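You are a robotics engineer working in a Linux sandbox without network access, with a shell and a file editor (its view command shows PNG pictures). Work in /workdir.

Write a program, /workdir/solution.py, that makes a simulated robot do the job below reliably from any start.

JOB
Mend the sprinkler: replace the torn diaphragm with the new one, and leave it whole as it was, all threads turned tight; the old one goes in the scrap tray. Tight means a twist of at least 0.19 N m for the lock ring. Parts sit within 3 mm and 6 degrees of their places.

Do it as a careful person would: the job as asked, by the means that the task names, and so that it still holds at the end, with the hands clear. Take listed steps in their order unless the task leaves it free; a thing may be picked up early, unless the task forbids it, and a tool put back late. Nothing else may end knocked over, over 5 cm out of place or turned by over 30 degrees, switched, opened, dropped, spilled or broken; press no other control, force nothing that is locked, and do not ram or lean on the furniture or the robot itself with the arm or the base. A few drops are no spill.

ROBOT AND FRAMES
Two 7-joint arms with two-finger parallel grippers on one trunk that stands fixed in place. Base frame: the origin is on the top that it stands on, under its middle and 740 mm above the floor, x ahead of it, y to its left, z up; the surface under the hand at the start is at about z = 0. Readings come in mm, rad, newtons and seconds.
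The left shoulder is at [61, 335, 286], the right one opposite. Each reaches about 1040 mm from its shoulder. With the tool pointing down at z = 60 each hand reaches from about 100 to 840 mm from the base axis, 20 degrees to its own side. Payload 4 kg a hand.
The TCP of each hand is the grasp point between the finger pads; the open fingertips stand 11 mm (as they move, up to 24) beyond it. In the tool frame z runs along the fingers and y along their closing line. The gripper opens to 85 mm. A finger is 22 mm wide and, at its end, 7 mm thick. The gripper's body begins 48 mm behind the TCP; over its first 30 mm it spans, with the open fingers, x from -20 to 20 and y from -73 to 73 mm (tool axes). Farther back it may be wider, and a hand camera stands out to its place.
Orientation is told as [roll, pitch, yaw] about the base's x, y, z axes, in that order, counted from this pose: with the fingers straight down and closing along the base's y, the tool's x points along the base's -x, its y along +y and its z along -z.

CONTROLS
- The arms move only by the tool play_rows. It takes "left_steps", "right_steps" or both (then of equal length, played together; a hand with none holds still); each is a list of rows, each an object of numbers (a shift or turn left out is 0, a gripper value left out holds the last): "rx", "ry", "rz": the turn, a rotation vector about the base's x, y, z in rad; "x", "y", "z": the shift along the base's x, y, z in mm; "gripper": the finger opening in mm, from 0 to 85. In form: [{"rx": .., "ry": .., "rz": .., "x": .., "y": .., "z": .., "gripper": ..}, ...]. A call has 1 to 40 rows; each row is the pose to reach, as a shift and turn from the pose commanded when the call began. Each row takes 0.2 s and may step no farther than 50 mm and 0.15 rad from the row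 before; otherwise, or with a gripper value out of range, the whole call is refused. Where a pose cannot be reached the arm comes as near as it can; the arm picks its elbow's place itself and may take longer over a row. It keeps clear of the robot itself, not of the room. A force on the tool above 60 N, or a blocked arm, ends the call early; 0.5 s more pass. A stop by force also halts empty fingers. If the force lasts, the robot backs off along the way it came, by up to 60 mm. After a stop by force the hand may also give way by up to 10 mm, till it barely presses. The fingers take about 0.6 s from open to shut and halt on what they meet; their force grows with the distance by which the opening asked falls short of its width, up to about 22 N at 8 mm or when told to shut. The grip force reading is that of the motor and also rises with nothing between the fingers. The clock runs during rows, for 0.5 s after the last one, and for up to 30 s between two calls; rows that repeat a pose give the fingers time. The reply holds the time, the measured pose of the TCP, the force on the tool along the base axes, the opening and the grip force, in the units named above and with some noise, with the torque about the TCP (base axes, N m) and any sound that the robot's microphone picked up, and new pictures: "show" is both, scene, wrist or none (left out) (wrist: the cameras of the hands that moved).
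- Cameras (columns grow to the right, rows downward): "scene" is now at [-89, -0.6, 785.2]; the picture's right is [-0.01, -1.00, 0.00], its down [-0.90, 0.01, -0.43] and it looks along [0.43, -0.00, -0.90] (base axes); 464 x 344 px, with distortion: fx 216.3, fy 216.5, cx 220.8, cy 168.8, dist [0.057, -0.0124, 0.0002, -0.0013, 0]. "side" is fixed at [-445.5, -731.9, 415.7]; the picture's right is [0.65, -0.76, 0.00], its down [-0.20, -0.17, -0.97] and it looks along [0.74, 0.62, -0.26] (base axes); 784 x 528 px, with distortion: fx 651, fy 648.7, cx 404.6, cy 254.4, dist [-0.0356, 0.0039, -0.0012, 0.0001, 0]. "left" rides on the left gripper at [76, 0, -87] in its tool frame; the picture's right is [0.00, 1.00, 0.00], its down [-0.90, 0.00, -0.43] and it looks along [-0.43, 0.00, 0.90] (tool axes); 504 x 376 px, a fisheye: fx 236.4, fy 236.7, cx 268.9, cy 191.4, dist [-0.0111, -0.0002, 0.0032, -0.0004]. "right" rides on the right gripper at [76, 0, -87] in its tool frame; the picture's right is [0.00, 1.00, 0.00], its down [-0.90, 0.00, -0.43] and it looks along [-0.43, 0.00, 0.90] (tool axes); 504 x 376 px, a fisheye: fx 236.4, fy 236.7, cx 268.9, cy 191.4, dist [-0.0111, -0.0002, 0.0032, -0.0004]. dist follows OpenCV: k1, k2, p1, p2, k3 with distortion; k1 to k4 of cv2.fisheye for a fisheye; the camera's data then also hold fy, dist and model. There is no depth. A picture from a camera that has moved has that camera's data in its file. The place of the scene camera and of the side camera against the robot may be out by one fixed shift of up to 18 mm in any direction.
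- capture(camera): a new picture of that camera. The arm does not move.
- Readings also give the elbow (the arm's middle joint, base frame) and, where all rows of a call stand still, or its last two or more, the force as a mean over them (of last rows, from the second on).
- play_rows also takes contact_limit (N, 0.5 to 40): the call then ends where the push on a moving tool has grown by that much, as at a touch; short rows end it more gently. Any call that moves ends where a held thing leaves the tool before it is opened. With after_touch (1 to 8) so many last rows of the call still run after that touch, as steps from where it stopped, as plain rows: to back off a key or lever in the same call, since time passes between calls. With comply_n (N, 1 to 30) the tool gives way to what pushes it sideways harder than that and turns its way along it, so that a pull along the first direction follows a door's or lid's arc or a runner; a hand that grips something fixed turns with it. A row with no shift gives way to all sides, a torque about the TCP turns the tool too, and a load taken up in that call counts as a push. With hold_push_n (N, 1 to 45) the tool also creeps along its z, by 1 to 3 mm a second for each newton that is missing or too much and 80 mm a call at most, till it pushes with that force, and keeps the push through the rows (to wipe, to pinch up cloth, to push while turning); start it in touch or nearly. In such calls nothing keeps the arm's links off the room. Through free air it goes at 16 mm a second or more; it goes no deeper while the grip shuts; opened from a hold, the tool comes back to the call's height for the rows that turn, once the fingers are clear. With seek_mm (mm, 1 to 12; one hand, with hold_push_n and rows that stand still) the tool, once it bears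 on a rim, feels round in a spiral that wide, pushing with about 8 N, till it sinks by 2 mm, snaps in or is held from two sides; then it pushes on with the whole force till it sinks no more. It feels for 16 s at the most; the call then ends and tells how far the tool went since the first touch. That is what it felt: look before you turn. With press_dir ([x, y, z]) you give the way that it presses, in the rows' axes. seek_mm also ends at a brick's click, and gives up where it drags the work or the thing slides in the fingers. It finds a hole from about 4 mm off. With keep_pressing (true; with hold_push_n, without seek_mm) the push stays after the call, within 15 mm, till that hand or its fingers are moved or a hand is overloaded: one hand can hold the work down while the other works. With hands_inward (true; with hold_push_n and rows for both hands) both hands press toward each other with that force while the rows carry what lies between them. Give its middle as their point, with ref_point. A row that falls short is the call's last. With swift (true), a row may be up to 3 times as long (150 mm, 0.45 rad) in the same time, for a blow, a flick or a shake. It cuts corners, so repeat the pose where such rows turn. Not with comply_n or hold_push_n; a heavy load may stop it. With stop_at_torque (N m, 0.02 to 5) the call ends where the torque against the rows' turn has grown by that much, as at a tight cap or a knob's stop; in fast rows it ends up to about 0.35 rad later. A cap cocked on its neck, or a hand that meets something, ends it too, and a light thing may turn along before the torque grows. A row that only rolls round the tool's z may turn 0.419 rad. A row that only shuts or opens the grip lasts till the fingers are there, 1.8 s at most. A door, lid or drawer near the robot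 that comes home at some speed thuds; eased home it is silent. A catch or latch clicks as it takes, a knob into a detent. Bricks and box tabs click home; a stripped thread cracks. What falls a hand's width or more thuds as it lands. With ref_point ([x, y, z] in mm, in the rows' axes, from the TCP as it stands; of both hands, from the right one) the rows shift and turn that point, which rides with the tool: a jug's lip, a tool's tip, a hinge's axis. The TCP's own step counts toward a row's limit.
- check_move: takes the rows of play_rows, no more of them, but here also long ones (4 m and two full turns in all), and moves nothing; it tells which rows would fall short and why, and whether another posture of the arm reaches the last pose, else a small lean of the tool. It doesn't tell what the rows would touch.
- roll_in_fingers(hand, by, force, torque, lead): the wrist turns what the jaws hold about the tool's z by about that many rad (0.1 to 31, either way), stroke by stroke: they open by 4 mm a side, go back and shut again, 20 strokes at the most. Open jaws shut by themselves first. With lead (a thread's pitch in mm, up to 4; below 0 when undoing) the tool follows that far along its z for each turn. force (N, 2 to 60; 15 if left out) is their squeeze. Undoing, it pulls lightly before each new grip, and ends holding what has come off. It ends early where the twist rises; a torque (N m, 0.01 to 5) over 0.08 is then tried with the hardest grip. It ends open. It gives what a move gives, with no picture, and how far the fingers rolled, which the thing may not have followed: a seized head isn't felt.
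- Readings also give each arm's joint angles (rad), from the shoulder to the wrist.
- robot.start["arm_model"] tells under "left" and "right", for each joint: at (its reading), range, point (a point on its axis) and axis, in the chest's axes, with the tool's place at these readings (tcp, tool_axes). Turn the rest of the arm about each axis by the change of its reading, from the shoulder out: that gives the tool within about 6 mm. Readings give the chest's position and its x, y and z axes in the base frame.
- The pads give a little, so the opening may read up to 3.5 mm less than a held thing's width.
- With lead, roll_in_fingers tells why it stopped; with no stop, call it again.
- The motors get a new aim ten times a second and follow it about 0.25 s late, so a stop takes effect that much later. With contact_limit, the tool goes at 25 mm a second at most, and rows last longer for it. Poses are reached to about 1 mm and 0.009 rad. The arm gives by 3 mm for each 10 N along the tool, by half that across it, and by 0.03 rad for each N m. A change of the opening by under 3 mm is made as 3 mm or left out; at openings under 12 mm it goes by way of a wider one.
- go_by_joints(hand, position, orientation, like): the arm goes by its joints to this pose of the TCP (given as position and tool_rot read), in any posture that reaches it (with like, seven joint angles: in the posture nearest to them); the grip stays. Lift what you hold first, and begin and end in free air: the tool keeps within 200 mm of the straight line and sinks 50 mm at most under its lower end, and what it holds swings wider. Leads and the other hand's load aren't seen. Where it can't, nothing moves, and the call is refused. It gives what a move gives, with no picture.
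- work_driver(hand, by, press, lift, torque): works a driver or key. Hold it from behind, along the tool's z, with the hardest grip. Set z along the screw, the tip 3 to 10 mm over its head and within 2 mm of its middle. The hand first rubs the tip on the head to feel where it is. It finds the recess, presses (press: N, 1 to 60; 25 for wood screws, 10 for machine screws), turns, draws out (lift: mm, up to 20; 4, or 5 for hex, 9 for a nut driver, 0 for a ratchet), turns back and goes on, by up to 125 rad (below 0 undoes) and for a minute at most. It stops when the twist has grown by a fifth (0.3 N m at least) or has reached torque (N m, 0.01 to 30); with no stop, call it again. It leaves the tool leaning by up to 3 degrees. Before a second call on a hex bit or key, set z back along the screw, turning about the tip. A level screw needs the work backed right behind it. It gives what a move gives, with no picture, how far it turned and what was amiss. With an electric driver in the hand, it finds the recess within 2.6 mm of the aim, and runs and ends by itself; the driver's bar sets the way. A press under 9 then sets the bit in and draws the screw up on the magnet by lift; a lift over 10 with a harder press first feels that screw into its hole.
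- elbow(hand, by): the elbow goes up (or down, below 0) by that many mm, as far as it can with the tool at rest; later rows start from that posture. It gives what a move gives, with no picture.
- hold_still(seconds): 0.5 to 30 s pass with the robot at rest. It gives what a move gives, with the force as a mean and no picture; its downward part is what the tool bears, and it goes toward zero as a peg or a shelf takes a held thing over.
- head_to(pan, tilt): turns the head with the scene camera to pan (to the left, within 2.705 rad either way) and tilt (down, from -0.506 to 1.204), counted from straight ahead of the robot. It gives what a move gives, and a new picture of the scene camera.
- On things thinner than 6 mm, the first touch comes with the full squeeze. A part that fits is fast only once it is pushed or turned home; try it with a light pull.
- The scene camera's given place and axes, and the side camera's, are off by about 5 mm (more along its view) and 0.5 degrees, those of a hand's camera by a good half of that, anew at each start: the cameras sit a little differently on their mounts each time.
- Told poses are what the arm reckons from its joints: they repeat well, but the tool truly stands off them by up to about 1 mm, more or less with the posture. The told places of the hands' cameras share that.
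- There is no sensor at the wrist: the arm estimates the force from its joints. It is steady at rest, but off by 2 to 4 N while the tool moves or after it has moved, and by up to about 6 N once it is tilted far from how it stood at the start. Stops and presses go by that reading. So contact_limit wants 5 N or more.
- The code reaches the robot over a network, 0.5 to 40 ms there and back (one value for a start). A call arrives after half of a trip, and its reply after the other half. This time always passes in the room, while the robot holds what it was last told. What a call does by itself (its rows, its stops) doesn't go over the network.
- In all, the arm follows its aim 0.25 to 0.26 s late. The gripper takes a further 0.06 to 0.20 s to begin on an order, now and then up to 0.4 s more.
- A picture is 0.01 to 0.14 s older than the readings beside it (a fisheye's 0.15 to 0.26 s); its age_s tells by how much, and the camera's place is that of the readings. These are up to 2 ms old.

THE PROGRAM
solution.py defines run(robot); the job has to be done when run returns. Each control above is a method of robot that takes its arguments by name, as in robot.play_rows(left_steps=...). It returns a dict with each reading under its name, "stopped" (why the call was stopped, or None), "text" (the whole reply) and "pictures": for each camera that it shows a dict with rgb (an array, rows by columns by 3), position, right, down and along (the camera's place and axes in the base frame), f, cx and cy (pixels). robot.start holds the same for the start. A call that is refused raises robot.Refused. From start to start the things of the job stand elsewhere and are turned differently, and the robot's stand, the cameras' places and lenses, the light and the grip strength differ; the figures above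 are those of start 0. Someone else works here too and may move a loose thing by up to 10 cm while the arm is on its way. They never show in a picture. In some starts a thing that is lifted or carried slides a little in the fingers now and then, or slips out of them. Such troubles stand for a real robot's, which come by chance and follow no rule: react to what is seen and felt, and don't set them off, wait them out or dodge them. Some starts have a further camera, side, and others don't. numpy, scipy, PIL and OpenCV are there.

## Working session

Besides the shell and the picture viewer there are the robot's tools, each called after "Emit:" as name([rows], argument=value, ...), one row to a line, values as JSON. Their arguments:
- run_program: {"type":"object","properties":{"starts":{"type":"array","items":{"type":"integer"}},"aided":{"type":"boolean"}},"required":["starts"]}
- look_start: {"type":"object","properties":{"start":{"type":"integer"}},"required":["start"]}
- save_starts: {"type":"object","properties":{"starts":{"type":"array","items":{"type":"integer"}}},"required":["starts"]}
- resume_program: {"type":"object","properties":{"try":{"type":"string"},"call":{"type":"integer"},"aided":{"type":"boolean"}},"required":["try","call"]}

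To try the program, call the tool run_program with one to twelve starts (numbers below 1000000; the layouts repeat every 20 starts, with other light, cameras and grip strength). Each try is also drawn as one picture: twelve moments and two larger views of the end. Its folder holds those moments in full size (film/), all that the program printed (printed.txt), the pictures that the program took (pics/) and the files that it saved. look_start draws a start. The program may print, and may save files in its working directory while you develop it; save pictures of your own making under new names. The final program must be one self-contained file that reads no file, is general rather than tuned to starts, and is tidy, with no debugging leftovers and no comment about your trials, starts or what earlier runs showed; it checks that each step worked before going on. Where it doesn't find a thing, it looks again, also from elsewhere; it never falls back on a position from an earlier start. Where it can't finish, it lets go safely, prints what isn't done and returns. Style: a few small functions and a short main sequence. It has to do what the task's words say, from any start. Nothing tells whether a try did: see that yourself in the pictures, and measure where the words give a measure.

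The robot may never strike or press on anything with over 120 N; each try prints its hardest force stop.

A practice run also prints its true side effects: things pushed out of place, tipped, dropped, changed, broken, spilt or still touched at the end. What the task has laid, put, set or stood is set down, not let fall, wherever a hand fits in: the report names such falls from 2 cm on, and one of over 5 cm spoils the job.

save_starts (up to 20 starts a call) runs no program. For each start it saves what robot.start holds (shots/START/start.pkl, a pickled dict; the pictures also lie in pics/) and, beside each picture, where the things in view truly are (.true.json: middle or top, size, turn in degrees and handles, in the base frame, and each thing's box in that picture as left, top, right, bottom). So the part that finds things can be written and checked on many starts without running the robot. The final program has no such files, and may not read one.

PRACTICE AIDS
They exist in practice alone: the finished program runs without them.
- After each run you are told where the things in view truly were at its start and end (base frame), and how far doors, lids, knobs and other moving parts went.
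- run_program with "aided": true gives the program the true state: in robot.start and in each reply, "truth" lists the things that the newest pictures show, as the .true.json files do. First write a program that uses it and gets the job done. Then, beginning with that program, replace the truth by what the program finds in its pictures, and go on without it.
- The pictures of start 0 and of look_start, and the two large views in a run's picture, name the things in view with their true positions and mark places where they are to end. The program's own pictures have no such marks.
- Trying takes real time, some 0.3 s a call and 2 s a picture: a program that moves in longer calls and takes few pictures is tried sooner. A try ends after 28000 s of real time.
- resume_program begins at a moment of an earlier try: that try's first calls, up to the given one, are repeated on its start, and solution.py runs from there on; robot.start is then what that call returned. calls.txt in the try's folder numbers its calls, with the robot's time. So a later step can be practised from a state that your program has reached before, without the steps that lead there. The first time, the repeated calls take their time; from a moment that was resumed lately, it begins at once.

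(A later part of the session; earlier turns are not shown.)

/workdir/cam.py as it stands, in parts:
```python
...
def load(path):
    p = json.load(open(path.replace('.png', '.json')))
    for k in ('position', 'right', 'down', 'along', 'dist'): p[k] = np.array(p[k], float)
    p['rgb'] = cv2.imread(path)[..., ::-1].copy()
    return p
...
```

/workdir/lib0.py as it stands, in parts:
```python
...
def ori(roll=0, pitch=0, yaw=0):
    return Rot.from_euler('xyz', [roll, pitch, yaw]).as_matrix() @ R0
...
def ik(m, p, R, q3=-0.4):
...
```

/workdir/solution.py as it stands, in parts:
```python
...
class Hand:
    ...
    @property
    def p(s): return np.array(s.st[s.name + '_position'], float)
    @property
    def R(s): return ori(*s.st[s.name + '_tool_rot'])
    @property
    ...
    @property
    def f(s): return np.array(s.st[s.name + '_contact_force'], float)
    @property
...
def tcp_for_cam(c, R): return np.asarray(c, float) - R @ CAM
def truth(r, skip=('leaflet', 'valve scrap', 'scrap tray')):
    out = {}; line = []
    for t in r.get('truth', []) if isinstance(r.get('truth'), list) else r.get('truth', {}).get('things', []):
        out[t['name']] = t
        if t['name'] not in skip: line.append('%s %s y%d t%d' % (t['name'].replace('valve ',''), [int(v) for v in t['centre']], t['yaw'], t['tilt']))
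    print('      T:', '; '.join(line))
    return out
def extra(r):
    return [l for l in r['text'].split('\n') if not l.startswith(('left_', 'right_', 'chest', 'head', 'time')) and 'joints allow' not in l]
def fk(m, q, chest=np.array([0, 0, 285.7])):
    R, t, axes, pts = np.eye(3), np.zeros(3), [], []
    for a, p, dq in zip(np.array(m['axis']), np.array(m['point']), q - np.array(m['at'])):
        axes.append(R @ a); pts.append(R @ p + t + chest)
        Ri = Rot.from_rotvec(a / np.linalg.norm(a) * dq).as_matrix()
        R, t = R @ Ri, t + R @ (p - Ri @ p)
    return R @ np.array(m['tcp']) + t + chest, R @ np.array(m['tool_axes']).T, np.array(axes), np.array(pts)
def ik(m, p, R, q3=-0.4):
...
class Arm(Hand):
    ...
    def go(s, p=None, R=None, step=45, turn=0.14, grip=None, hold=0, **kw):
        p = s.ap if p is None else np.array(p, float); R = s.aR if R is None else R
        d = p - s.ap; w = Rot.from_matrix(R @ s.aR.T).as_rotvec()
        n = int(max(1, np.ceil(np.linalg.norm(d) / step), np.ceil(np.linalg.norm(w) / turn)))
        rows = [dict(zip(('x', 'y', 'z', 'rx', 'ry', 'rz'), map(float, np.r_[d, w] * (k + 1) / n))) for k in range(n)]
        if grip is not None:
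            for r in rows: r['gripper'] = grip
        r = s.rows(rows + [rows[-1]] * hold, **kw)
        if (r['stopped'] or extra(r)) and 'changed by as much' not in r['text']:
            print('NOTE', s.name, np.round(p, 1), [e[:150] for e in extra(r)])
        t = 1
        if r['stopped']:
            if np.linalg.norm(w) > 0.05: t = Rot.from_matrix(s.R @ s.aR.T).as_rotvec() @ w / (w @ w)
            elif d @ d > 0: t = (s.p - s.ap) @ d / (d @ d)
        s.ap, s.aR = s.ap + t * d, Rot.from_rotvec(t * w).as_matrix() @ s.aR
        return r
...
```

View /workdir/v/m.png

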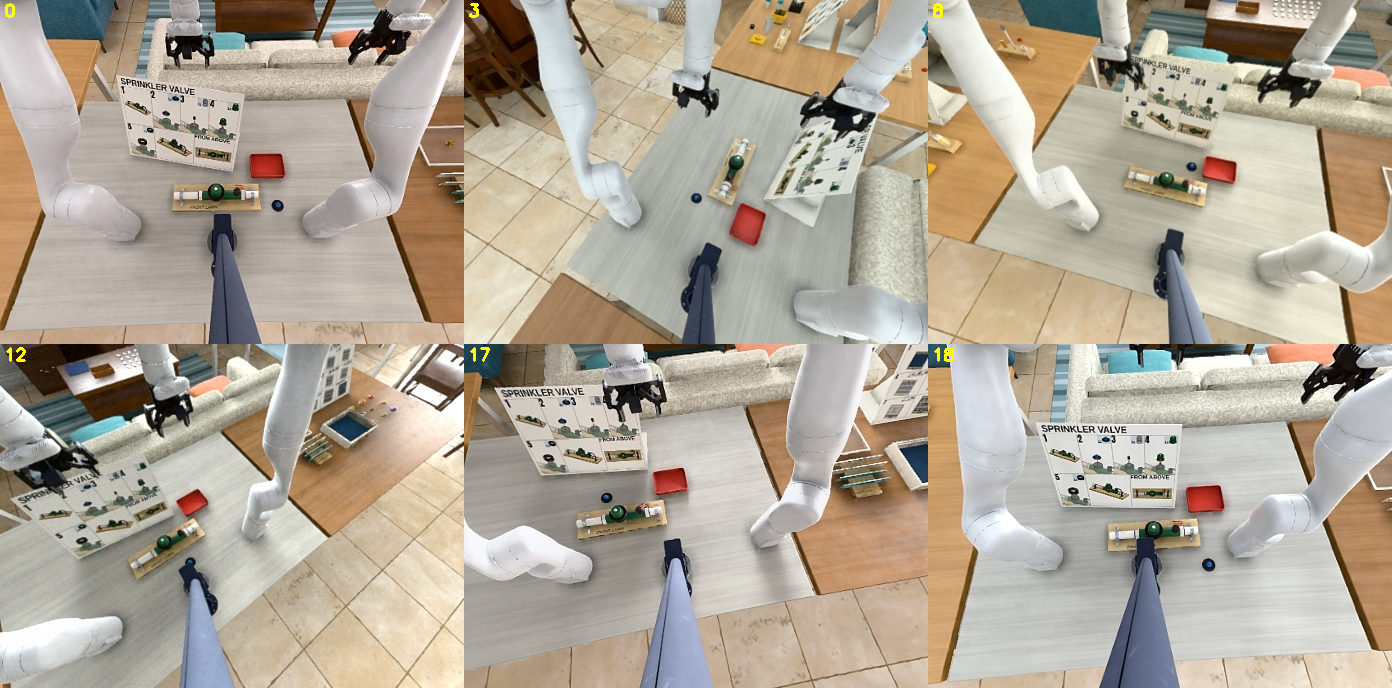

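```bash
cd /workdir && python3 - <<'E'
import pickle,numpy as np
from lib0 import *
st=pickle.load(open('shots/1/start.pkl','rb'))
np.set_printoptions(precision=2,suppress=True,linewidth=150)
for side in ('left','right'):
    m=st['arm_model'][side]
    print(side,m['range'],np.array(m['point'])[0], m['axis'][0])
    sh=np.array(m['point'][0])
    for p in [(160,70,70),(260,120,70),(420,40,70),(110,-30,70),(-5,-208,30),(435,-130,30),(311,225,30),(260,120,400),(330,600,400)]:
        p=np.array(p,float)
        az=np.arctan2(p[1]-sh[1],p[0]-sh[0])
        q,e=ik(m,p,ori(0,0,az+np.pi))
        print(p,'d',round(np.hypot(*(p-sh)[:2])),'az',round(az,2),q,round(e,4))
E
cat e11.py | head -60; cat e8.py | head -80
```

```text
left [[-3.05433, 3.05433], [-2.19911, 2.19911], [-3.05433, 3.05433], [0.03491, 2.53073], [-3.05433, 3.05433], [-2.04204, 2.04204], [-3.05433, 3.05433]] [  60.   330.  -128.3] [0.0, 0.0, -1.0]
[160.  70.  70.] d 279 az -1.2 [ 0.89  0.44 -0.4   2.36  0.43  0.41 -0.45] 0.0
[260. 120.  70.] d 290 az -0.81 [ 0.5   0.46 -0.4   2.32  0.43  0.43 -0.44] 0.0
[420.  40.  70.] d 462 az -0.68 [ 0.41  0.71 -0.4   1.76  0.38  0.75 -0.33] 0.0
[110. -30.  70.] d 363 az -1.43 [ 1.14  0.56 -0.4   2.09  0.4   0.56 -0.39] 0.0
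[  -5. -208.   30.] d 542 az -1.69 [ 1.46  0.91 -0.4   1.48  0.42  0.84 -0.32] 0.0
[ 435. -130.   30.] d 593 az -0.89 [ 0.69  1.   -0.4   1.25  0.41  0.97 -0.27] 0.0001
[311. 225.  30.] d 272 az -0.4 [ 0.09  0.58 -0.4   2.41  0.85  0.29 -0.87] 0.0
[260. 120. 400.] d 290 az -0.81 [ 0.37 -0.05 -0.4   1.61 -0.02  1.58  0.04] 0.0
[330. 600. 400.] d 382 az 0.79 [-1.11  0.18 -0.4   1.37  0.07  1.6  -0.07] 0.0
right [[-3.05433, 3.05433], [-2.19911, 2.19911], [-3.05433, 3.05433], [0.03491, 2.53073], [-3.05433, 3.05433], [-2.04204, 2.04204], [-3.05433, 3.05433]] [  60.  -330.  -128.3] [0.0, 0.0, 1.0]
[160.  70.  70.] d 412 az 1.33 [ 1.04  0.63 -0.4   1.94  0.39  0.65 -0.36] 0.0
[260. 120.  70.] d 492 az 1.15 [ 0.9   0.75 -0.4   1.65  0.38  0.81 -0.31] 0.0
[420.  40.  70.] d 516 az 0.8 [ 0.56  0.79 -0.4   1.56  0.37  0.86 -0.3 ] 0.0
[110. -30.  70.] d 304 az 1.41 [ 1.09  0.48 -0.4   2.28  0.42  0.45 -0.43] 0.0
[  -5. -208.   30.] d 138 az 2.06 [ 1.8   0.6  -0.4   2.85  2.44  0.35 -2.54] 0.0
[ 435. -130.   30.] d 425 az 0.49 [ 0.21  0.74 -0.4   1.92  0.49  0.59 -0.45] 0.0
[311. 225.  30.] d 609 az 1.15 [ 0.96  1.03 -0.4   1.18  0.41  1.01 -0.25] 0.0
[260. 120. 400.] d 492 az 1.15 [ 0.94  0.48 -0.4   0.97  0.18  1.72 -0.12] 0.0
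[330. 600. 400.] d 968 az 1.29 [ 1.28  1.14 -0.4   0.1   0.23  1.98 -0.3 ] 0.9809
def run(robot):
    st = dict(robot.start)
    L, H = Arm(robot, 'left', st), Arm(robot, 'right', st)
    t = {x['name']: x for x in st['truth']}
    v = np.array(t['lock ring']['centre']); d = np.array(t['diaphragm']['centre'])
    L.z(400); H.z(400)
    H.jump([330, -600, 400], ori(0, 0, 0.5)); L.jump([330, 600, 400], ori(0, 0, -0.5))
    robot.head_to(pan=0, tilt=1.1)
    L.jump([v[0] + 40, v[1], 400], ori(0, 0, np.pi))
    L.go([v[0] + 20, v[1], 200]); L.say(); print(L.q); L.look()
    L.jump([v[0], v[1], 160], ori(0, 0, np.pi)); L.look()
    for g in (85, 70):
        L.grip(g)
        for z in (120, 72):
            s = ''
            for a in np.arange(-1.2, 1.21, 0.2):
                r = robot.check_move(left_steps=[{'rz': float(a)}, {'rz': float(a), 'z': z - 160.0}])
                s += '%.1f:%s ' % (a, 'ok' if 'every row' in r['text'] else r['text'].split('short by')[1][:6])
            print(g, z, s)
    L.grip(40)
    L.go([v[0] + 30, -120, 170]); print(L.q)
    for yaw in (np.pi, -2.4, -1.57, -0.8, 0):
        try:
            L.jump([d[0], d[1], 150], ori(0, 0, yaw))
            print(yaw, robot.check_move(left_steps=[{'z': -121.0}])['text'])
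            if yaw == np.pi: L.look()
        except robot.Refused as e: print(yaw, 'refused', e)
def probe(H, c, ztop, zlow, offs, name):
    for dx, dy in offs:
        H.go([c[0] + dx, c[1] + dy, ztop])
        r = H.z(zlow, step=2, contact_limit=6)
        print(name, 'off', (dx, dy), 'to', H.p, 'f', H.f, T(H.robot.capture(camera=H.name), name))
        if (dx, dy) != (0, 0): H.z(ztop, step=4)
def run(robot):
    st = dict(robot.start)
    L, H = Arm(robot, 'left', st), Arm(robot, 'right', st)
    L.jump([171, -133, 150], ori())
    L.look()
    L.z(60, grip=40); c = T(robot.capture(camera='left'), 'diaphragm')[0][1]; print(c)
    L.z(80); L.go([c[0], c[1], 80]); L.look()
    L.z(29); L.grip(0); L.say('new')
    L.z(140); L.look()
    L.jump([260, 120, 140], ori()); L.look()
    probe(L, (260, 120), 103, 80, [(0, 3), (0, -2), (2, 0), (-3, 0), (0, 0)], 'diaphragm')
    L.grip(30); L.z(200); L.look()
    L.jump([330, 600, 330], ori(0, 0, -0.5))
    H.jump([386, -80, 140], ori())
    H.z(46, grip=40); H.grip(0); H.say('spring')
    H.z(70, step=4); H.z(140)
    H.go([260, 120, 140]); H.look()
    probe(H, (260, 120), 112, 92, [(0, 3), (0, -2), (1.5, 0), (-2.5, 0), (0, 0)], 'valve spring')
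    H.grip(30); H.z(150); H.look()
    H.go([380, 110, 150], grip=60); H.z(37); H.grip(25); H.z(150); H.go([260, 120, 150]); H.look()
    probe(H, (260, 120), 135, 90, [(0,0)], 'valve bonnet')
    H.grip(60); H.z(160); H.look()
    H.go([260, -100, 160], grip=85); H.z(22); H.grip(50); H.z(160); H.go([260, 120, 160]); H.look()
    probe(H, (260, 120), 130, 70, [(1.3, 0), (0, 0)], 'lock ring')
```

```bash
mkdir -p /workdir/src && cd /workdir && cat > src/motion.py <<'E'
from dataclasses import dataclass

import cv2
import numpy as np
from scipy.spatial.transform import Rotation

TRAVEL = 165.0
PARK = 400.0
TIP = 24.0
PITCH = 3.0


class Unfinished(Exception):
    pass


def turned(yaw, pitch=0.0):
    return Rotation.from_euler('yz', [pitch, yaw]).as_matrix()


def tool_axes(pose):
    return turned(pose[3], pose[4]) @ np.diag([-1.0, 1.0, -1.0])


def changed(pose, **values):
    pose = np.array(pose, float)
    for name, value in values.items():
        pose[('x', 'y', 'z', 'yaw', 'lean').index(name)] = value
    return pose


class Arm:
    def __init__(self, robot, side):
        self.robot, self.side, self.reply = robot, side, robot.start
        self.model = {k: np.array(v) for k, v in robot.start['arm_model'][side].items() if not isinstance(v, str)}
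        self.chest = np.array(robot.start['chest position'])
        self.shoulder = self.model['point'][0][:2]
        self.pose = np.r_[self.read('position'), self.read('tool_rot')[2], 0.0]

    def read(self, name):
        return np.array(self.reply[f'{self.side}_{name}'])

    def bearing(self, at):
        return np.arctan2(*(at[:2] - self.shoulder)[::-1])

    def reaches(self, at, spare=0):
        return 265 + spare < np.hypot(*(at[:2] - self.shoulder)) < 720 - spare

    def yaws(self, at):
        return self.bearing(at) + np.pi + np.linspace(-2.1, 2.1, 29)

    def joints(self, pose):
        m, outward = self.model, self.model['axis'][0][2]
        q = np.array([outward * self.bearing(pose), 0.6, -0.4, 1.7, 0.0, 0.85,
                      outward * (pose[3] - self.bearing(pose) - np.pi)])
        free = [0, 1, 3, 4, 5, 6]
        for _ in range(40):
            R, t, axes, points = np.eye(3), self.chest, [], []
            for axis, point, angle in zip(m['axis'], m['point'], q - m['at']):
                axes.append(R @ axis)
                points.append(R @ point + t)
                R = R @ Rotation.from_rotvec(axis * angle).as_matrix()
                t = points[-1] - R @ point
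            tcp = R @ m['tcp'] + t
            miss = np.r_[(pose[:3] - tcp) / 300,
                         Rotation.from_matrix(tool_axes(pose) @ m['tool_axes'] @ R.T).as_rotvec()]
            J = np.c_[np.cross(axes, tcp - points) / 300, axes].T[:, free]
            step = np.linalg.solve(J.T @ J + 1e-4 * np.eye(6), J.T @ miss)
            q[free] += step * min(1, 0.4 / (np.abs(step).max() + 1e-9))
        return q

    def settle(self, pose):
        self.reply = self.robot.go_by_joints(hand=self.side, position=pose[:3].tolist(),
                                             orientation=[0.0, float(pose[4]), float(np.angle(np.exp(1j * pose[3])))],
                                             like=self.joints(pose).tolist())
        self.pose = np.array(pose, float)
        note(self, 'settle')

    def play(self, rows, **options):
        self.reply = self.robot.play_rows(**{f'{self.side}_steps': rows}, **options)
        note(self, 'play')
        return self.reply['stopped']

    def move(self, pose, step=45.0, turn=0.14, **options):
        change = pose - self.pose
        if abs(change[3]) > 3:
            return self.move(self.pose + change / 2, step, turn, **options) or self.move(pose, step, turn, **options)
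        count = int(max(np.linalg.norm(change[:3]) / step, np.linalg.norm(change[3:]) / turn)) + 1
        rows = []
        for part in np.arange(1, count + 1) / count:
            twist = Rotation.from_matrix(tool_axes(self.pose + part * change) @ tool_axes(self.pose).T).as_rotvec()
            rows.append(dict(zip(('x', 'y', 'z', 'rx', 'ry', 'rz'), np.r_[part * change[:3], twist].tolist())))
        stopped = self.play(rows, **options)
        if stopped:
            yaw = self.pose[3] + change[3] / 2
            yaw += np.angle(np.exp(1j * (self.read('tool_rot')[2] - yaw)))
            pose = np.where(np.abs(change) > 1e-6, np.r_[self.read('position'), yaw, pose[4]], pose)
        self.pose = np.array(pose, float)
        return stopped

    def grip(self, opening):
        self.play([{'gripper': float(opening)}] * 2)
        return float(self.read('width'))

    def picture(self):
        return self.robot.capture(camera=self.side)['pictures'][self.side]


def box(centre, half, yaw=0.0, pitch=0.0):
    return np.array(centre, float), np.array(half, float), turned(yaw, pitch)


def block(*spans, step=14):
    return np.stack(np.meshgrid(*(np.linspace(a, b, int((b - a) / step) + 2) for a, b in spans)), -1).reshape(-1, 3)


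def hand_points(opening):
    w = opening / 2
    return np.vstack([block((-11, 11), (-w - 9, w + 9), (0, TIP)),
                      block((-16, 16), (-w - 25, w + 25), (-48, -20), step=30),
                      block((-20, 20), (-73, 73), (-78, -48), step=35),
                      block((-38, 38), (-38, 38), (-200, -78), step=40),
                      block((40, 98), (-25, 25), (-180, -68), step=40)])


ROBOT = [box((-13, 0, 58), (87, 25, 58)), box((0, 0, 33), (48, 48, 33)),
         box((-77, 0, 432), (20, 20, 327), pitch=-0.24),
         box((60, 330, 200), (60, 60, 200)), box((60, -330, 200), (60, 60, 200))]


def clearance(poses, opening, boxes):
    hand = hand_points(opening)
    points = np.array([hand @ tool_axes(pose).T + pose[:3] for pose in poses])
    return np.min([np.linalg.norm(np.maximum(np.abs((points - centre) @ axes) - half, 0), axis=-1).min(1)
                   for centre, half, axes in boxes], 0)
E
cat > src/aid1.py <<'E'
import pickle, json
np.set_printoptions(precision=2, suppress=True, linewidth=160)
def note(arm, what):
    r = arm.reply
    ex = [l for l in r['text'].split('\n') if not l.startswith(('left_', 'right_', 'chest', 'head', 'time')) and 'joints allow' not in l and 'changed by as much' not in l and l.strip()]
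    if ex: print('   NOTE', what, r['time'], arm.read('position'), [e[:170] for e in ex])

@dataclass
class Part:
    name: str
    radius: float
    height: float
    width: float
    opening: float
    hold: float
    seat: float
    at: np.ndarray = None
    def boxes(self):
        return [box(self.at + [0, 0, self.height / 2], (self.radius, self.radius, self.height / 2))]

class Job:
    def __init__(s, robot):
        s.robot = robot
        s.arms = [Arm(robot, 'left'), Arm(robot, 'right')]
        s.ring = Part('lock ring', 30, 20, 60, 76, 22, 50)
        s.bonnet = Part('valve bonnet', 22, 37, 36, 56, 35, 61)
        s.spring = Part('valve spring', 7, 16, 14, 28, 27, 73)
        s.torn = Part('torn diaphragm', 22, 22, 12, 24, 29.5, 58)
        s.new = Part('diaphragm', 22, 22, 12, 24, 29.5, 58)
        s.parts = [s.ring, s.bonnet, s.spring, s.torn, s.new]
        s.truth = {}; s.log = []; s.busy = None
    def shot(s, arm, tag, part=None):
        r = s.robot.capture(camera=arm.side if arm else 'scene')
        T = {t['name']: t for t in r['truth']}
        s.truth.update(T)
        pic = r['pictures'][arm.side if arm else 'scene']
        s.log.append(dict(tag=tag, part=part.name if part else None, pic=pic, truth=T, side=arm.side if arm else None,
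                          pose=arm.pose.copy() if arm else None, p=arm.read('position') if arm else None, rot=arm.read('tool_rot') if arm else None, w=arm.read('width') if arm else None))
        if part:
            t = T.get(part.name)
            if t:
                foot = np.array([*t['centre'][:2], t['foot_top_z'][0]])
                print('%3d %-8s %-14s foot' % (len(s.log) - 1, tag, part.name), foot, 'rel', foot - arm.read('position'), 'tilt', t['tilt'], 'yaw', t['yaw'], 'w', arm.read('width'), 't', arm.reply['time'])
                return foot
            print('%3d %-8s %-14s not seen' % (len(s.log) - 1, tag, part.name), 'w', arm.read('width'))
    def boxes(s, at=None):
        out = list(ROBOT)
        x, y, yaw = s.leaflet
        out.append(box(np.r_[x, y, 0] + turned(yaw) @ [0, 0, 133] + turned(yaw) @ [0, -21, 0], (4, 210, 153), yaw + np.pi / 2, 0.523))
        for (x, y, yaw), bs in ((s.valve, [((0, 0, 6), (160, 50, 6)), ((0, 0, 25), (170, 24, 25)), ((0, 0, 49), (30, 30, 49)), ((85, 0, 50), (18, 18, 50))]), (s.tray, [((0, 0, 11), (65, 50, 11))])):
            if at is None or np.hypot(at[0] - x, at[1] - y) > 20:
                out += [box(np.r_[x, y, 0] + turned(yaw) @ c, h, yaw) for c, h in bs]
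        for p in s.parts:
            if p.at is not None and (at is None or np.hypot(*(p.at - at)[:2]) > 20): out += p.boxes()
        return out
    def stance(s, arm, at, part, near=None):
        yaws = arm.yaws(at)
        for lean in (0, 0.2, -0.2, 0.35, -0.35):
            poses = []
            for yaw in yaws:
                pose = np.r_[at + [0, 0, part.hold - 18 + 11 * abs(lean)], yaw, lean]
                pose[:3] -= 18 * tool_axes(pose)[:, 2]
                poses.append(pose)
            c = clearance(poses, part.opening, s.boxes(at))
            want = arm.bearing(at) + np.pi if near is None else near
            k = np.argmax(np.minimum(c, 35) - 3 * np.abs(yaws - want))
            if c[k] > 8: 
                return poses[k], c[k]
        return None, 0
    def park(s, arm):
        arm.move(changed(arm.pose, z=PARK))
        at = np.array([330, np.sign(arm.shoulder[1]) * 600, PARK])
        arm.settle(np.r_[at, arm.bearing(at) + np.pi, 0])
    def travel(s, arm, pose, opening):
        if s.busy not in (None, arm): s.park(s.busy)
        if s.busy is not arm:
            arm.settle(changed(pose, z=PARK)); s.busy = arm
        for z in (TRAVEL, 230, 320):
            a, b = changed(arm.pose, z=z), changed(pose, z=z)
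            if clearance(np.linspace(a, b, 15), opening, s.boxes()).min() > 12: break
        if z != TRAVEL: print('travel at', z)
        if abs(a[2] - arm.pose[2]) > 1: arm.move(a)
        arm.move(b)
        arm.settle(changed(pose, z=TRAVEL))
    def spot(s, arms, part):
        g = block((80, 560), (-400, 400), (0, 0), step=20); g = np.unique(g, axis=0)
        g = g[np.argsort(np.linalg.norm(g[:, :2] - s.valve[:2], axis=1))]
        for at in g:
            if not all(a.reaches(at, 30) for a in arms): continue
            if any(p.at is not None and p is not part and np.hypot(*(p.at - at)[:2]) < 110 for p in s.parts): continue
            if min(np.linalg.norm(np.maximum(np.abs((at - c) @ A) - h, 0)) for c, h, A in s.boxes()) < 65: continue
            st = [s.stance(a, at, part) for a in arms]
            if all(c > 30 and p[4] == 0 for p, c in st): return at
        raise Unfinished('no spot')
    def take(s, part, arms):
        for attempt in range(6):
            for arm in arms:
                pose, c = s.stance(arm, part.at, part, s.yaw if part.at[2] > 40 else None) if arm.reaches(part.at) else (None, 0)
                if pose is not None: break
            else: raise Unfinished('no stance for ' + part.name)
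            print('take', part.name, arm.side, pose, 'clear', c)
            back = pose.copy(); back[:3] -= (70 - part.hold + part.height / 2 + (10 if part.at[2] > 40 else 0)) * tool_axes(pose)[:, 2]
            s.travel(arm, back, 60); arm.grip(60); s.shot(arm, 'hover', part)
            arm.move(back); at = s.shot(arm, 'look', part)
            if at is None:
                at = s.shot(None, 'scene'); t = s.truth[part.name]; at = np.array([*t['centre'][:2], t['foot_top_z'][0]])
            if s.truth[part.name]['tilt'] > 12: raise Unfinished('tipped ' + part.name)
            far = np.hypot(*(at - part.at)[:2]) > 3
            pose[:2] += (at - part.at)[:2]; part.at = at
            if far: print('MOVED'); continue
            arm.grip(part.opening)
            arm.move(pose, step=15)
            arm.grip(0); s.shot(arm, 'gripped', part)
            arm.move(changed(pose, z=pose[2] + 25), step=8)
            arm.move(changed(pose, z=TRAVEL)); at = s.shot(arm, 'lifted', part)
            if arm.grip(0) < 6:
                print('LOST'); s.robot.hold_still(seconds=1); at = s.shot(arm, 'lost', part); s.shot(None, 'scene')
                if at is not None: part.at = at
                continue
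            return arm, pose[4]
        raise Unfinished('could not take ' + part.name)
    def put(s, arm, part, at, lean=0, release=True):
        pose, c = s.stance(arm, at, part, s.yaw if at[2] > 40 else None)
        if lean:
            pose = np.r_[at + [0, 0, part.hold - 18 + 11 * abs(lean)], pose[3], lean]; pose[:3] -= 18 * tool_axes(pose)[:, 2]
        print('put', part.name, arm.side, pose, 'clear', c)
        part.at = None
        s.travel(arm, pose, part.opening); foot = s.shot(arm, 'carried', part)
        if arm.grip(0) < 6:
            print('LOST'); s.robot.hold_still(seconds=1); s.shot(arm, 'lost', part); s.shot(None, 'scene'); t = s.truth[part.name]; part.at = np.array([*t['centre'][:2], t['foot_top_z'][0]])
            return False
        off = (foot - arm.read('position'))[:2]
        if np.hypot(*off) > 1.2 and not lean: print('SLID', off); pose[:2] -= off
        arm.move(changed(pose, z=min(TRAVEL, pose[2] + (35 if at[2] > 40 else 15)))); s.shot(arm, 'above', part)
        arm.move(changed(pose, z=pose[2] - 6), step=3, contact_limit=6)
        print('   touch at', arm.read('position')[2] - pose[2], arm.read('contact_force')); s.shot(arm, 'down', part)
        part.at = at
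        if release:
            arm.grip(part.opening)
            arm.move(changed(arm.pose, z=at[2] + 70 + part.height / 2 + (10 if at[2] > 40 else 0))); arm.grip(60); f = s.shot(arm, 'left', part)
            if f is not None: part.at = f
        return True
    def bring(s, part, goal=None, release=True):
        for attempt in range(5):
            arm, lean = s.take(part, sorted(s.arms, key=lambda a: a is not s.worker))
            if arm is not s.worker or lean:
                s.put(arm, part, s.spot({arm, s.worker}, part), lean); continue
            if s.put(arm, part, s.spot([arm], part) if goal is None else goal, 0, release): return
        raise Unfinished('could not bring ' + part.name)
    def sweep(s):
        arm = s.worker; at = np.r_[s.valve[:2], s.ring.seat + s.ring.hold]
        yaws = arm.yaws(at)
        c = clearance([np.r_[at, y, 0] for y in yaws], s.ring.opening, s.boxes(at))
        k = lo = hi = np.argmax(np.minimum(c, 35) - 3 * np.abs(yaws - yaws.mean()))
        while hi - lo < 19:
            a, b = (c[lo - 1] if lo else 0), (c[hi + 1] if hi < len(c) - 1 else 0)
            if max(a, b) < 10: break
            if a > b: lo -= 1
            else: hi += 1
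        print('sweep', yaws[lo], yaws[k], yaws[hi], c.round())
        return yaws[lo], yaws[k], yaws[hi]
    def unscrew(s):
        arm = s.worker; lo, mid, hi = s.lo, s.yaw, s.hi
        pose = np.r_[s.valve[:2], 140, mid, 0]
        s.travel(arm, pose, 85); s.shot(arm, 'hover', s.ring)
        for y in (mid - 0.9, mid + 0.9, mid):
            arm.move(changed(pose, yaw=y), turn=0.3); s.shot(arm, 'cal', s.ring)
        arm.grip(s.ring.opening)
        arm.move(changed(pose, z=72), step=15)
        total = 0
        while total < 16.3:
            arm.move(changed(arm.pose, yaw=lo), turn=0.4)
            w = arm.grip(0); f = arm.read('contact_force')
            d = min(hi - lo, 16.4 - total)
            arm.move(changed(arm.pose, yaw=lo + d, z=arm.pose[2] + d * PITCH / 2 / np.pi), turn=0.25); total += d
            print('stroke', round(total, 2), w, f, arm.read('contact_force'), arm.read('torque'))
            arm.grip(s.ring.opening)
        arm.move(changed(arm.pose, yaw=mid), turn=0.4)
        arm.move(changed(arm.pose, z=140))
        s.ring.at = s.shot(arm, 'free', s.ring)
    def screw(s):
        arm = s.worker; lo, mid, hi = s.lo, s.yaw, s.hi
        total = 0
        while total < 19:
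            y0 = arm.pose[3]
            stop = arm.move(changed(arm.pose, yaw=lo, z=arm.pose[2] - (y0 - lo) * PITCH / 2 / np.pi), turn=0.2, stop_at_torque=0.3); total += y0 - arm.pose[3]
            print('stroke', round(total, 2), bool(stop), arm.read('position'), arm.read('contact_force'), arm.read('torque'))
            if stop:
                for k in range(12):
                    if abs(arm.read('torque')[2]) > 0.55 or arm.pose[3] < lo: break
                    arm.move(changed(arm.pose, yaw=arm.pose[3] - 0.03)); total += 0.03
                    print('  creep', arm.read('tool_rot'), arm.read('torque'))
                if abs(arm.read('torque')[2]) > 0.55: break
            arm.grip(s.ring.opening); arm.move(changed(arm.pose, yaw=hi), turn=0.4); arm.grip(0)
        arm.grip(s.ring.opening); arm.move(changed(arm.pose, z=140)); s.shot(arm, 'tight', s.ring)
    def run(s):
        for arm in s.arms: arm.move(changed(arm.pose, z=PARK))
        for arm in s.arms: s.park(arm)
        s.robot.head_to(pan=0.0, tilt=1.1); s.shot(None, 'survey')
        for t in s.robot.start['truth']: s.truth.setdefault(t['name'], t)
        g = lambda n: np.array([*s.truth[n]['centre'][:2], np.radians(s.truth[n]['yaw'])])
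        s.valve, s.tray, s.leaflet = g('lock ring'), g('scrap tray'), g('leaflet')
        s.new.at = g('diaphragm') * [1, 1, 0]
        s.worker = max(s.arms, key=lambda a: (a.reaches(s.valve), a.reaches(s.tray), a.reaches(s.new.at)))
        s.lo, s.yaw, s.hi = s.sweep()
        seat = lambda p: np.r_[s.valve[:2], p.seat]
        s.unscrew(); s.bring(s.ring)
        for p in (s.bonnet, s.spring):
            p.at = seat(p); s.bring(p)
        s.torn.at = seat(s.torn); s.bring(s.torn, np.r_[s.tray[:2], 4])
        for p in (s.new, s.spring, s.bonnet): s.bring(p, seat(p))
        s.bring(s.ring, seat(s.ring) + [0, 0, 8], False)
        s.screw()
        s.park(s.worker)

def run(robot):
    job = Job(robot)
    try:
        job.run()
    except (Unfinished, robot.Refused) as e:
        print('UNFINISHED', e)
    finally:
        pickle.dump(job.log, open('log.pkl', 'wb'))
E
cat src/motion.py src/aid1.py > solution.py
python3 - <<'E'
import pickle,numpy as np,types
exec(open('/workdir/solution.py').read())
import json,glob,time
for st in range(20):
    S=pickle.load(open(f'/workdir/shots/{st}/start.pkl','rb'))
    T={}
    for f in glob.glob(f'/workdir/shots/{st}/pics/*.true.json'):
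        for t in json.load(open(f))['things']: T[t['name']]=t
    if 'scrap tray' not in T: T['scrap tray']=dict(centre=[285,-180,0],yaw=-90)
    s=Job(types.SimpleNamespace(start=S)); s.truth=T
    g = lambda n: np.array([*s.truth[n]['centre'][:2], np.radians(s.truth[n]['yaw'])])
    s.valve, s.tray, s.leaflet = g('lock ring'), g('scrap tray'), g('leaflet')
    s.new.at = g('diaphragm') * [1, 1, 0]
    s.worker = max(s.arms, key=lambda a: (a.reaches(s.valve), a.reaches(s.tray), a.reaches(s.new.at)))
    t0=time.time()
    print(st,s.worker.side,s.valve,end=' '); s.sweep()
    out=[]
    for p in (s.ring,s.bonnet,s.spring):
        p.at=s.spot([s.worker],p); out.append(p.at[:2].round())
    print('   spots',out,'new',s.stance(s.worker,s.new.at,s.new),'tray',s.stance(s.worker,np.r_[s.tray[:2],4],s.new)[1],round(time.time()-t0,1))
print(s.worker.joints(np.array([210,70,165,s.worker.bearing(np.array([210,70]))+np.pi+2,0.2])))
E
```

```text
0 left [160.    20.    -1.57] sweep 1.1328384483574296 2.7828384483574298 3.98283844835743 [24. 24. 24. 24. 24. 24. 24. 26. 24. 14. 11. 12. 14. 12. 11. 12. 15. 20. 26. 34. 45. 53. 57. 59. 57. 52. 49. 46. 34.]
   spots [array([ 406., -146.]), array([ 195., -302.]), array([483., -29.])] new (array([ 126.  , -205.  ,   29.5 ,    1.99,    0.  ]), np.float64(11.509103870110835)) tray 58.05349607348349 3.7
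1 left [260.   120.    -1.57] sweep 0.3818090810196262 2.3318090810196264 3.2318090810196263 [109. 110. 111. 109. 110. 111. 114. 119. 124. 130. 130. 130. 131. 131. 129. 131. 128. 122. 117. 113. 110. 109. 110. 111. 109. 110. 111. 115. 119.]
   spots [array([387., 127.]), array([387., 244.]), array([368., 361.])] new (array([ 171.  , -133.  ,   29.5 ,    1.81,    0.  ]), np.float64(54.050932440914515)) tray 68.17252852951391 0.1
2 left [160.    20.    -1.57] sweep 1.1328384483574296 2.7828384483574298 3.98283844835743 [24. 24. 24. 24. 24. 24. 24. 26. 24. 14. 11. 12. 14. 12. 11. 12. 15. 20. 26. 34. 45. 53. 57. 59. 57. 52. 49. 46. 34.]
   spots [array([ 195., -302.]), array([ 406., -224.]), array([368., 341.])] new (array([  41.95, -192.13,   31.34,    2.59,    0.2 ]), np.float64(10.354819844146789)) tray 37.79760495239535 3.6
3 right [420.    40.     3.14] sweep 1.990688590360107 3.940688590360107 4.840688590360108 [109. 110. 110. 109. 110. 112. 115. 118. 119. 118. 118. 119. 122. 125. 129. 133. 126. 121. 116. 112. 110. 109. 110. 110. 109. 110. 112. 116. 118.]
   spots [array([426., 166.]), array([310., 205.]), array([138.,  49.])] new (array([230.  , 127.  ,  29.5 ,   5.11,   0.  ]), np.float64(34.809714804119885)) tray 44.710413401848044 0.5
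4 left [260.   120.    -1.57] sweep 1.2818090810196263 2.3318090810196264 4.131809081019626 [110. 113. 114. 111. 112. 117. 125. 134. 139. 135. 133. 131. 130. 130. 131. 130. 130. 131. 134. 138. 138. 133. 130. 130. 132. 131. 130. 130. 134.]
   spots [array([387., 127.]), array([387., 263.]), array([ 195., -107.])] new (array([113.32, -23.33,  31.34,   2.76,  -0.2 ]), np.float64(19.12385286584967)) tray 73.05297632365068 0.1
5 left [310.    70.    -1.57] sweep 0.38658915933514004 2.33658915933514 3.23658915933514 [109. 110. 111. 109. 110. 111. 115. 119. 124. 127. 121. 117. 114. 112. 111. 112. 112. 111. 112. 113. 110. 109. 110. 111. 109. 110. 112. 115. 119.]
   spots [array([426.,  68.]), array([176.,  49.]), array([426., 185.])] new (array([200.  , -81.  ,  29.5 ,   2.65,   0.  ]), np.float64(39.86082173752882)) tray 68.4278795180586 0.1
6 right [160.   120.    -1.57] sweep 2.8437200345107474 4.493720034510748 5.693720034510747 [55. 54. 53. 55. 61. 70. 80. 82. 80. 80. 83. 89. 85. 72. 61. 55. 55. 57. 56. 53. 54. 55. 54. 53. 55. 62. 70. 60. 48.]
   spots [array([272., 302.]), array([406., -29.]), array([ 406., -146.])] new (array([154.75, -88.57,  31.34,   4.64,   0.2 ]), np.float64(21.61830246061068)) tray 45.88196950035547 1.4
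7 left [160.    70.    -1.57] sweep -0.16202983938688442 1.3379701606131156 2.6879701606131157 [42. 32. 25. 24. 24. 24. 24. 24. 28. 36. 44. 33. 25. 22. 25. 25. 23. 23. 28. 36. 45. 55. 59. 64. 69. 68. 69. 66. 61.]
   spots [array([291.,  68.]), array([330., 185.]), array([368., 322.])] new (array([ 108.  , -150.  ,   29.5 ,    0.62,    0.  ]), np.float64(36.89554781219555)) tray 54.301168636925865 0.4
8 left [260.    70.    -1.57] sweep 1.3264919530364325 2.2264919530364327 4.176491953036432 [ 83.  78.  74.  72.  71.  72.  72.  71.  72.  74.  78.  83.  89.  95. 101. 105. 106. 105. 101.  95.  89.  83.  78.  74.  71.  71.  72.  72.  71.]
   spots [array([387., 107.]), array([138., -49.]), array([387., 224.])] new (array([375.  , -18.  ,  29.5 ,   2.16,   0.  ]), np.float64(26.22537602481171)) tray 62.14635409955118 0.1
9 left [310.    70.    -1.57] sweep 1.58658915933514 2.33658915933514 4.43658915933514 [109. 110. 106. 103. 101.  99.  99. 100.  99.  99.  99. 101. 103. 107. 104. 100.  99. 100. 101.  99.  99. 101. 105. 106. 103. 100.  99.  99. 100.]
   spots [array([176.,  49.]), array([426., 263.]), array([ 310., -166.])] new (array([130.  , -79.  ,  29.5 ,   2.04,   0.  ]), np.float64(37.6277938601024)) tray 56.52946715343155 0.3
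10 left [260.    70.    -1.57] sweep 1.0264919530364325 2.2264919530364327 3.8764919530364326 [ 95.  97.  94.  94.  99. 107. 112. 116. 119. 116. 116. 118. 117. 116. 117. 121. 128. 126. 120. 116. 112. 110. 109. 110. 110. 109. 110. 112. 116.]
   spots [array([387.,  68.]), array([387., 185.]), array([  80., -107.])] new (array([ 200.  , -131.  ,   29.5 ,    1.12,    0.  ]), np.float64(28.394369062986073)) tray 67.17828698896687 0.1
11 right [160.   120.    -1.57] sweep 2.8437200345107474 4.493720034510748 5.693720034510747 [55. 54. 53. 55. 61. 70. 80. 82. 80. 80. 83. 89. 85. 72. 61. 55. 55. 57. 56. 53. 54. 55. 54. 53. 55. 62. 70. 60. 48.]
   spots [array([291., 127.]), array([291., 244.]), array([ 368., -107.])] new (array([  94.  , -198.  ,   29.5 ,    4.76,    0.  ]), np.float64(32.22393617721875)) tray 35.02405684780701 0.2
12 left [210.    20.    -1.57] sweep 1.2714576528755301 2.0214576528755304 4.121457652875531 [44. 45. 42. 43. 45. 50. 57. 66. 61. 56. 54. 53. 54. 54. 53. 54. 56. 60. 65. 70. 76. 82. 87. 88. 86. 83. 78. 72. 66.]
   spots [array([  80., -146.]), array([ 214., -224.]), array([ 464., -166.])] new (None, 0) tray 43.578672884367705 1.8
13 left [210.    70.    -1.57] sweep 1.344074648926872 2.0940746489268722 4.194074648926872 [49. 49. 51. 50. 46. 42. 39. 37. 36. 37. 37. 36. 37. 39. 43. 49. 55. 60. 64. 67. 68. 67. 61. 55. 50. 45. 42. 39. 37.]
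   spots [array([330., 166.]), array([330., -68.]), array([  80., -107.])] new (array([305.  ,  40.  ,  29.5 ,   2.87,   0.  ]), np.float64(28.809056056036113)) tray 73.58855825370273 0.1
14 left [260.   120.    -1.57] sweep 1.5818090810196261 2.3318090810196264 4.431809081019626 [109. 106.  99.  93.  87.  82.  79.  77.  76.  78.  77.  76.  78.  80.  83.  87.  91.  97. 103. 109. 110. 109. 105.  99.  92.  87.  82.  79.  77.]
   spots [array([387., 263.]), array([138., -49.]), array([ 253., -127.])] new (array([402.  , 147.  ,  29.5 ,   2.65,   0.  ]), np.float64(41.66609360958249)) tray 68.17252852951391 0.1
15 left [260.   120.    -1.57] sweep 0.3818090810196262 2.3318090810196264 3.2318090810196263 [109. 110. 111. 109. 110. 111. 114. 119. 124. 130. 130. 130. 131. 131. 129. 131. 128. 122. 117. 113. 110. 109. 110. 111. 109. 110. 111. 115. 119.]
   spots [array([ 272., -166.]), array([349., 400.]), array([502., -68.])] new (array([ 158.  , -123.  ,   29.5 ,    1.78,    0.  ]), np.float64(48.16519955735721)) tray 58.23734264688766 1.2
16 left [110.    20.    -1.57] sweep 3.0807094499531154 3.2307094499531153 3.830709449953116 [ 4.  0.  0.  0.  0.  0.  0.  4.  9.  3.  0.  0.  0.  0.  0.  0.  0.  0.  0.  0.  2.  4.  8. 14. 17. 14. 13. 12. 12.]
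   spots [array([234.,  29.]), array([349., 263.]), array([ 195., -322.])] new (array([  39.  , -170.  ,   29.5 ,    0.63,    0.  ]), np.float64(23.67091229641216)) tray 53.38392504014739 1.4
17 right [210.   170.    -1.57] sweep 2.320932185906823 4.420932185906823 5.170932185906823 [46. 49. 53. 58. 64. 70. 70. 63. 59. 59. 62. 61. 59. 60. 54. 50. 47. 46. 39. 34. 36. 37. 34. 35. 43. 55. 69. 70. 63.]
   spots [array([ 80., 166.]), array([330., 107.]), array([214., -68.])] new (array([311.  , 225.  ,  29.5 ,   3.39,   0.  ]), np.float64(35.215853753999525)) tray 43.96479592273355 0.1
18 left [110.   -30.    -1.57] sweep 2.1588023504524156 2.9088023504524156 3.2088023504524155 [ 0.  0.  0.  0.  6.  0.  0.  0.  0.  0.  0.  0.  0.  0.  0.  0.  7. 13. 12. 13. 14. 17. 20. 18. 14.  7.  0.  0.  0.]
   spots [array([ 368., -205.]), array([426., -68.]), array([445.,  49.])] new (array([  -5.  , -208.  ,   29.5 ,    1.15,    0.  ]), np.float64(10.325454934425267)) tray 48.85033478777726 4.3
19 left [210.    70.    -1.57] sweep 1.344074648926872 2.0940746489268722 4.194074648926872 [ 49.  49.  51.  51.  49.  53.  60.  69.  80.  74.  69.  68.  70.  71.  68.  68.  72.  78.  86.  96. 100. 104. 110. 109. 110. 105. 101.  97.  90.]
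   spots [array([ 214., -224.]), array([ 464., -107.]), array([ 330., -263.])] new (array([ 134.  , -149.  ,   29.5 ,    0.67,    0.  ]), np.float64(40.29885951401826)) tray 56.05116677384952 4.2
[ 0.89  0.29 -0.4   2.09  0.34  0.94 -2.46]
```

```bash
cd /workdir && python3 - <<'E'
import re
m=open('src/motion.py').read()
m=m.replace("""ROBOT = [box((-13, 0, 58), (87, 25, 58)), box((0, 0, 33), (48, 48, 33)),""","""def backed(pose, distance):
    return np.r_[pose[:3] - distance * tool_axes(pose)[:, 2], pose[3:]]


def raised(pose, z):
    return backed(pose, (z - pose[2]) / np.cos(pose[4]))


ROBOT = [box((-13, 0, 103), (87, 25, 13)), box((0, 0, 45), (48, 48, 45)),""")
open('src/motion.py','w').write(m)
a=open('src/aid1.py').read()
a=a.replace("""yaw + np.pi / 2, 0.523))
""","""yaw + np.pi / 2, 0.523))
        out.append(box(np.r_[x, y, 0] + turned(yaw) @ [0, 40, 65], (210, 60, 65), yaw))
""")
a=a.replace("""            c = clearance(poses, part.opening, s.boxes(at))
""","""            c = np.min([clearance([backed(p, d) for p in poses], part.opening, s.boxes(at)) for d in (0, 20, 40, 65, 90)], 0)
""")
a=a.replace("for c, h, A in s.boxes()) < 65: continue","for c, h, A in s.boxes()) < part.radius + 25: continue")
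a=a.replace("all(c > 30 and p[4] == 0","all(c > 22 and p[4] == 0")
a=a.replace("""    def travel(s, arm, pose, opening):
""","""    def travel(s, arm, pose, opening):
        pose = raised(pose, TRAVEL)
""")
a=a.replace("""        if s.busy not in (None, arm): s.park(s.busy)""","""        if s.busy is not None and s.busy.pose[2] < TRAVEL - 1: s.busy.move(raised(s.busy.pose, TRAVEL))
        if s.busy not in (None, arm): s.park(s.busy)""")
a=a.replace("arm.move(changed(pose, z=pose[2] + 25), step=8)","arm.move(backed(pose, 25), step=8)")
a=a.replace("arm.move(changed(pose, z=TRAVEL)); at","arm.move(raised(pose, TRAVEL)); at")
a=a.replace("arm.move(changed(pose, z=min(TRAVEL, pose[2] + (35 if at[2] > 40 else 15))))","arm.move(backed(pose, 35 if at[2] > 40 else 15))")
a=a.replace("arm.move(changed(pose, z=pose[2] - 6), step=3","arm.move(backed(pose, -6), step=3")
a=a.replace("arm.move(changed(arm.pose, z=at[2] + 70 + part.height / 2 + (10 if at[2] > 40 else 0)))","arm.move(raised(pose, at[2] + 70 + part.height / 2 + (10 if at[2] > 40 else 0)))")
a=a.replace("s.travel(arm, back, 60); arm.grip(60); s.shot(arm, 'hover', part)","s.travel(arm, back, 60); arm.grip(max(45, part.opening)); s.shot(arm, 'hover', part)")
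a=a.replace("0))); arm.grip(60); f =","0))); f =")
open('src/aid1.py','w').write(a)
E
cat src/motion.py src/aid1.py > solution.py
cat > t3.py <<'E'
import pickle,numpy as np,types
exec(open('/workdir/solution.py').read())
import json,glob,time,io,contextlib
for st in range(20):
    S=pickle.load(open(f'/workdir/shots/{st}/start.pkl','rb'))
    T={}
    for f in glob.glob(f'/workdir/shots/{st}/pics/*.true.json'):
        for t in json.load(open(f))['things']: T[t['name']]=t
    if 'scrap tray' not in T: T['scrap tray']=dict(centre=[285,-180,0],yaw=-90)
    s=Job(types.SimpleNamespace(start=S)); s.truth=T
    g = lambda n: np.array([*s.truth[n]['centre'][:2], np.radians(s.truth[n]['yaw'])])
    s.valve, s.tray, s.leaflet = g('lock ring'), g('scrap tray'), g('leaflet')
    s.new.at = g('diaphragm') * [1, 1, 0]
    s.worker = max(s.arms, key=lambda a: (a.reaches(s.valve), a.reaches(s.tray), a.reaches(s.new.at)))
    t0=time.time()
    with contextlib.redirect_stdout(io.StringIO()): sw=s.sweep()
    out=[]
    for p in (s.ring,s.bonnet,s.spring):
        p.at=s.spot([s.worker],p); out.append(p.at[:2].round().astype(int).tolist())
    n=s.stance(s.worker,s.new.at,s.new)
    print(st,s.worker.side,np.round(sw,1),'spots',out,'new',n[0],round(n[1]),round(time.time()-t0,1))
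E
python3 t3.py
```

```text
0 left [1.1 2.8 4. ] spots [[406, -166], [195, -302], [310, -283]] new [ 126.   -205.     29.5     1.99    0.  ] 12 1.0
1 left [0.4 2.3 3.2] spots [[368, 127], [157, 10], [349, 244]] new [ 171.   -133.     29.5     1.81    0.  ] 54 0.2
2 left [1.1 2.8 4. ] spots [[272, 29], [291, 146], [176, -205]] new [  41.95 -192.13   31.34    2.59    0.2 ] 10 0.3
3 right [2.  3.9 4.8] spots [[426, 146], [464, -68], [541, 127]] new [230.   127.    29.5    5.11   0.  ] 35 0.4
4 left [1.3 2.3 4.1] spots [[368, 127], [368, 10], [349, 244]] new [113.09 -23.81  31.34   2.61  -0.2 ] 20 0.2
5 left [0.4 2.3 3.2] spots [[426, 68], [195, 49], [406, 185]] new [200.   -81.    29.5    2.65   0.  ] 40 0.2
6 right [2.8 4.5 5.7] spots [[272, 146], [272, 263], [291, 29]] new [154.75 -88.57  31.34   4.64   0.2 ] 22 0.3
7 left [-0.2  1.3  2.7] spots [[272, 68], [330, 166], [272, -49]] new [ 108.   -150.     29.5     0.62    0.  ] 37 0.2
8 left [1.3 2.2 4.2] spots [[368, 107], [157, -49], [349, 224]] new [375.   -18.    29.5    2.16   0.  ] 26 0.4
9 left [1.6 2.3 4.4] spots [[195, 49], [426, 224], [253, -127]] new [130.   -79.    29.5    2.04   0.  ] 38 0.8
10 left [1.  2.2 3.9] spots [[368, 68], [368, 185], [157, -29]] new [ 200.   -131.     29.5     1.12    0.  ] 28 0.7
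11 right [2.8 4.5 5.7] spots [[272, 127], [272, 244], [253, 10]] new [  94.   -198.     29.5     4.76    0.  ] 32 0.2
12 left [1.3 2.  4.1] spots [[99, -146], [214, -205], [426, -185]] new None 0 1.2
13 left [1.3 2.1 4.2] spots [[330, 166], [330, -68], [118, -68]] new [305.    40.    29.5    2.87   0.  ] 29 1.8
14 left [1.6 2.3 4.4] spots [[368, 263], [157, 10], [349, 49]] new [402.   147.    29.5    2.65   0.  ] 42 0.3
15 left [0.4 2.3 3.2] spots [[368, 127], [157, 10], [349, 244]] new [ 158.   -123.     29.5     1.78    0.  ] 48 0.2
16 left [3.1 3.2 3.8] spots [[234, 29], [349, 244], [291, -68]] new [  39.   -170.     29.5     0.63    0.  ] 24 0.2
17 right [2.3 4.4 5.2] spots [[99, 166], [310, 107], [234, -49]] new [311.   225.    29.5    3.39   0.  ] 35 1.0
18 left [2.3 2.9 3.2] spots [[349, -224], [464, -146], [195, -341]] new [  -5.   -208.     29.5     1.15    0.  ] 10 1.1
19 left [1.3 2.1 4.2] spots [[330, -10], [234, -205], [445, -88]] new [ 134.   -149.     29.5     0.67    0.  ] 40 2.5
```

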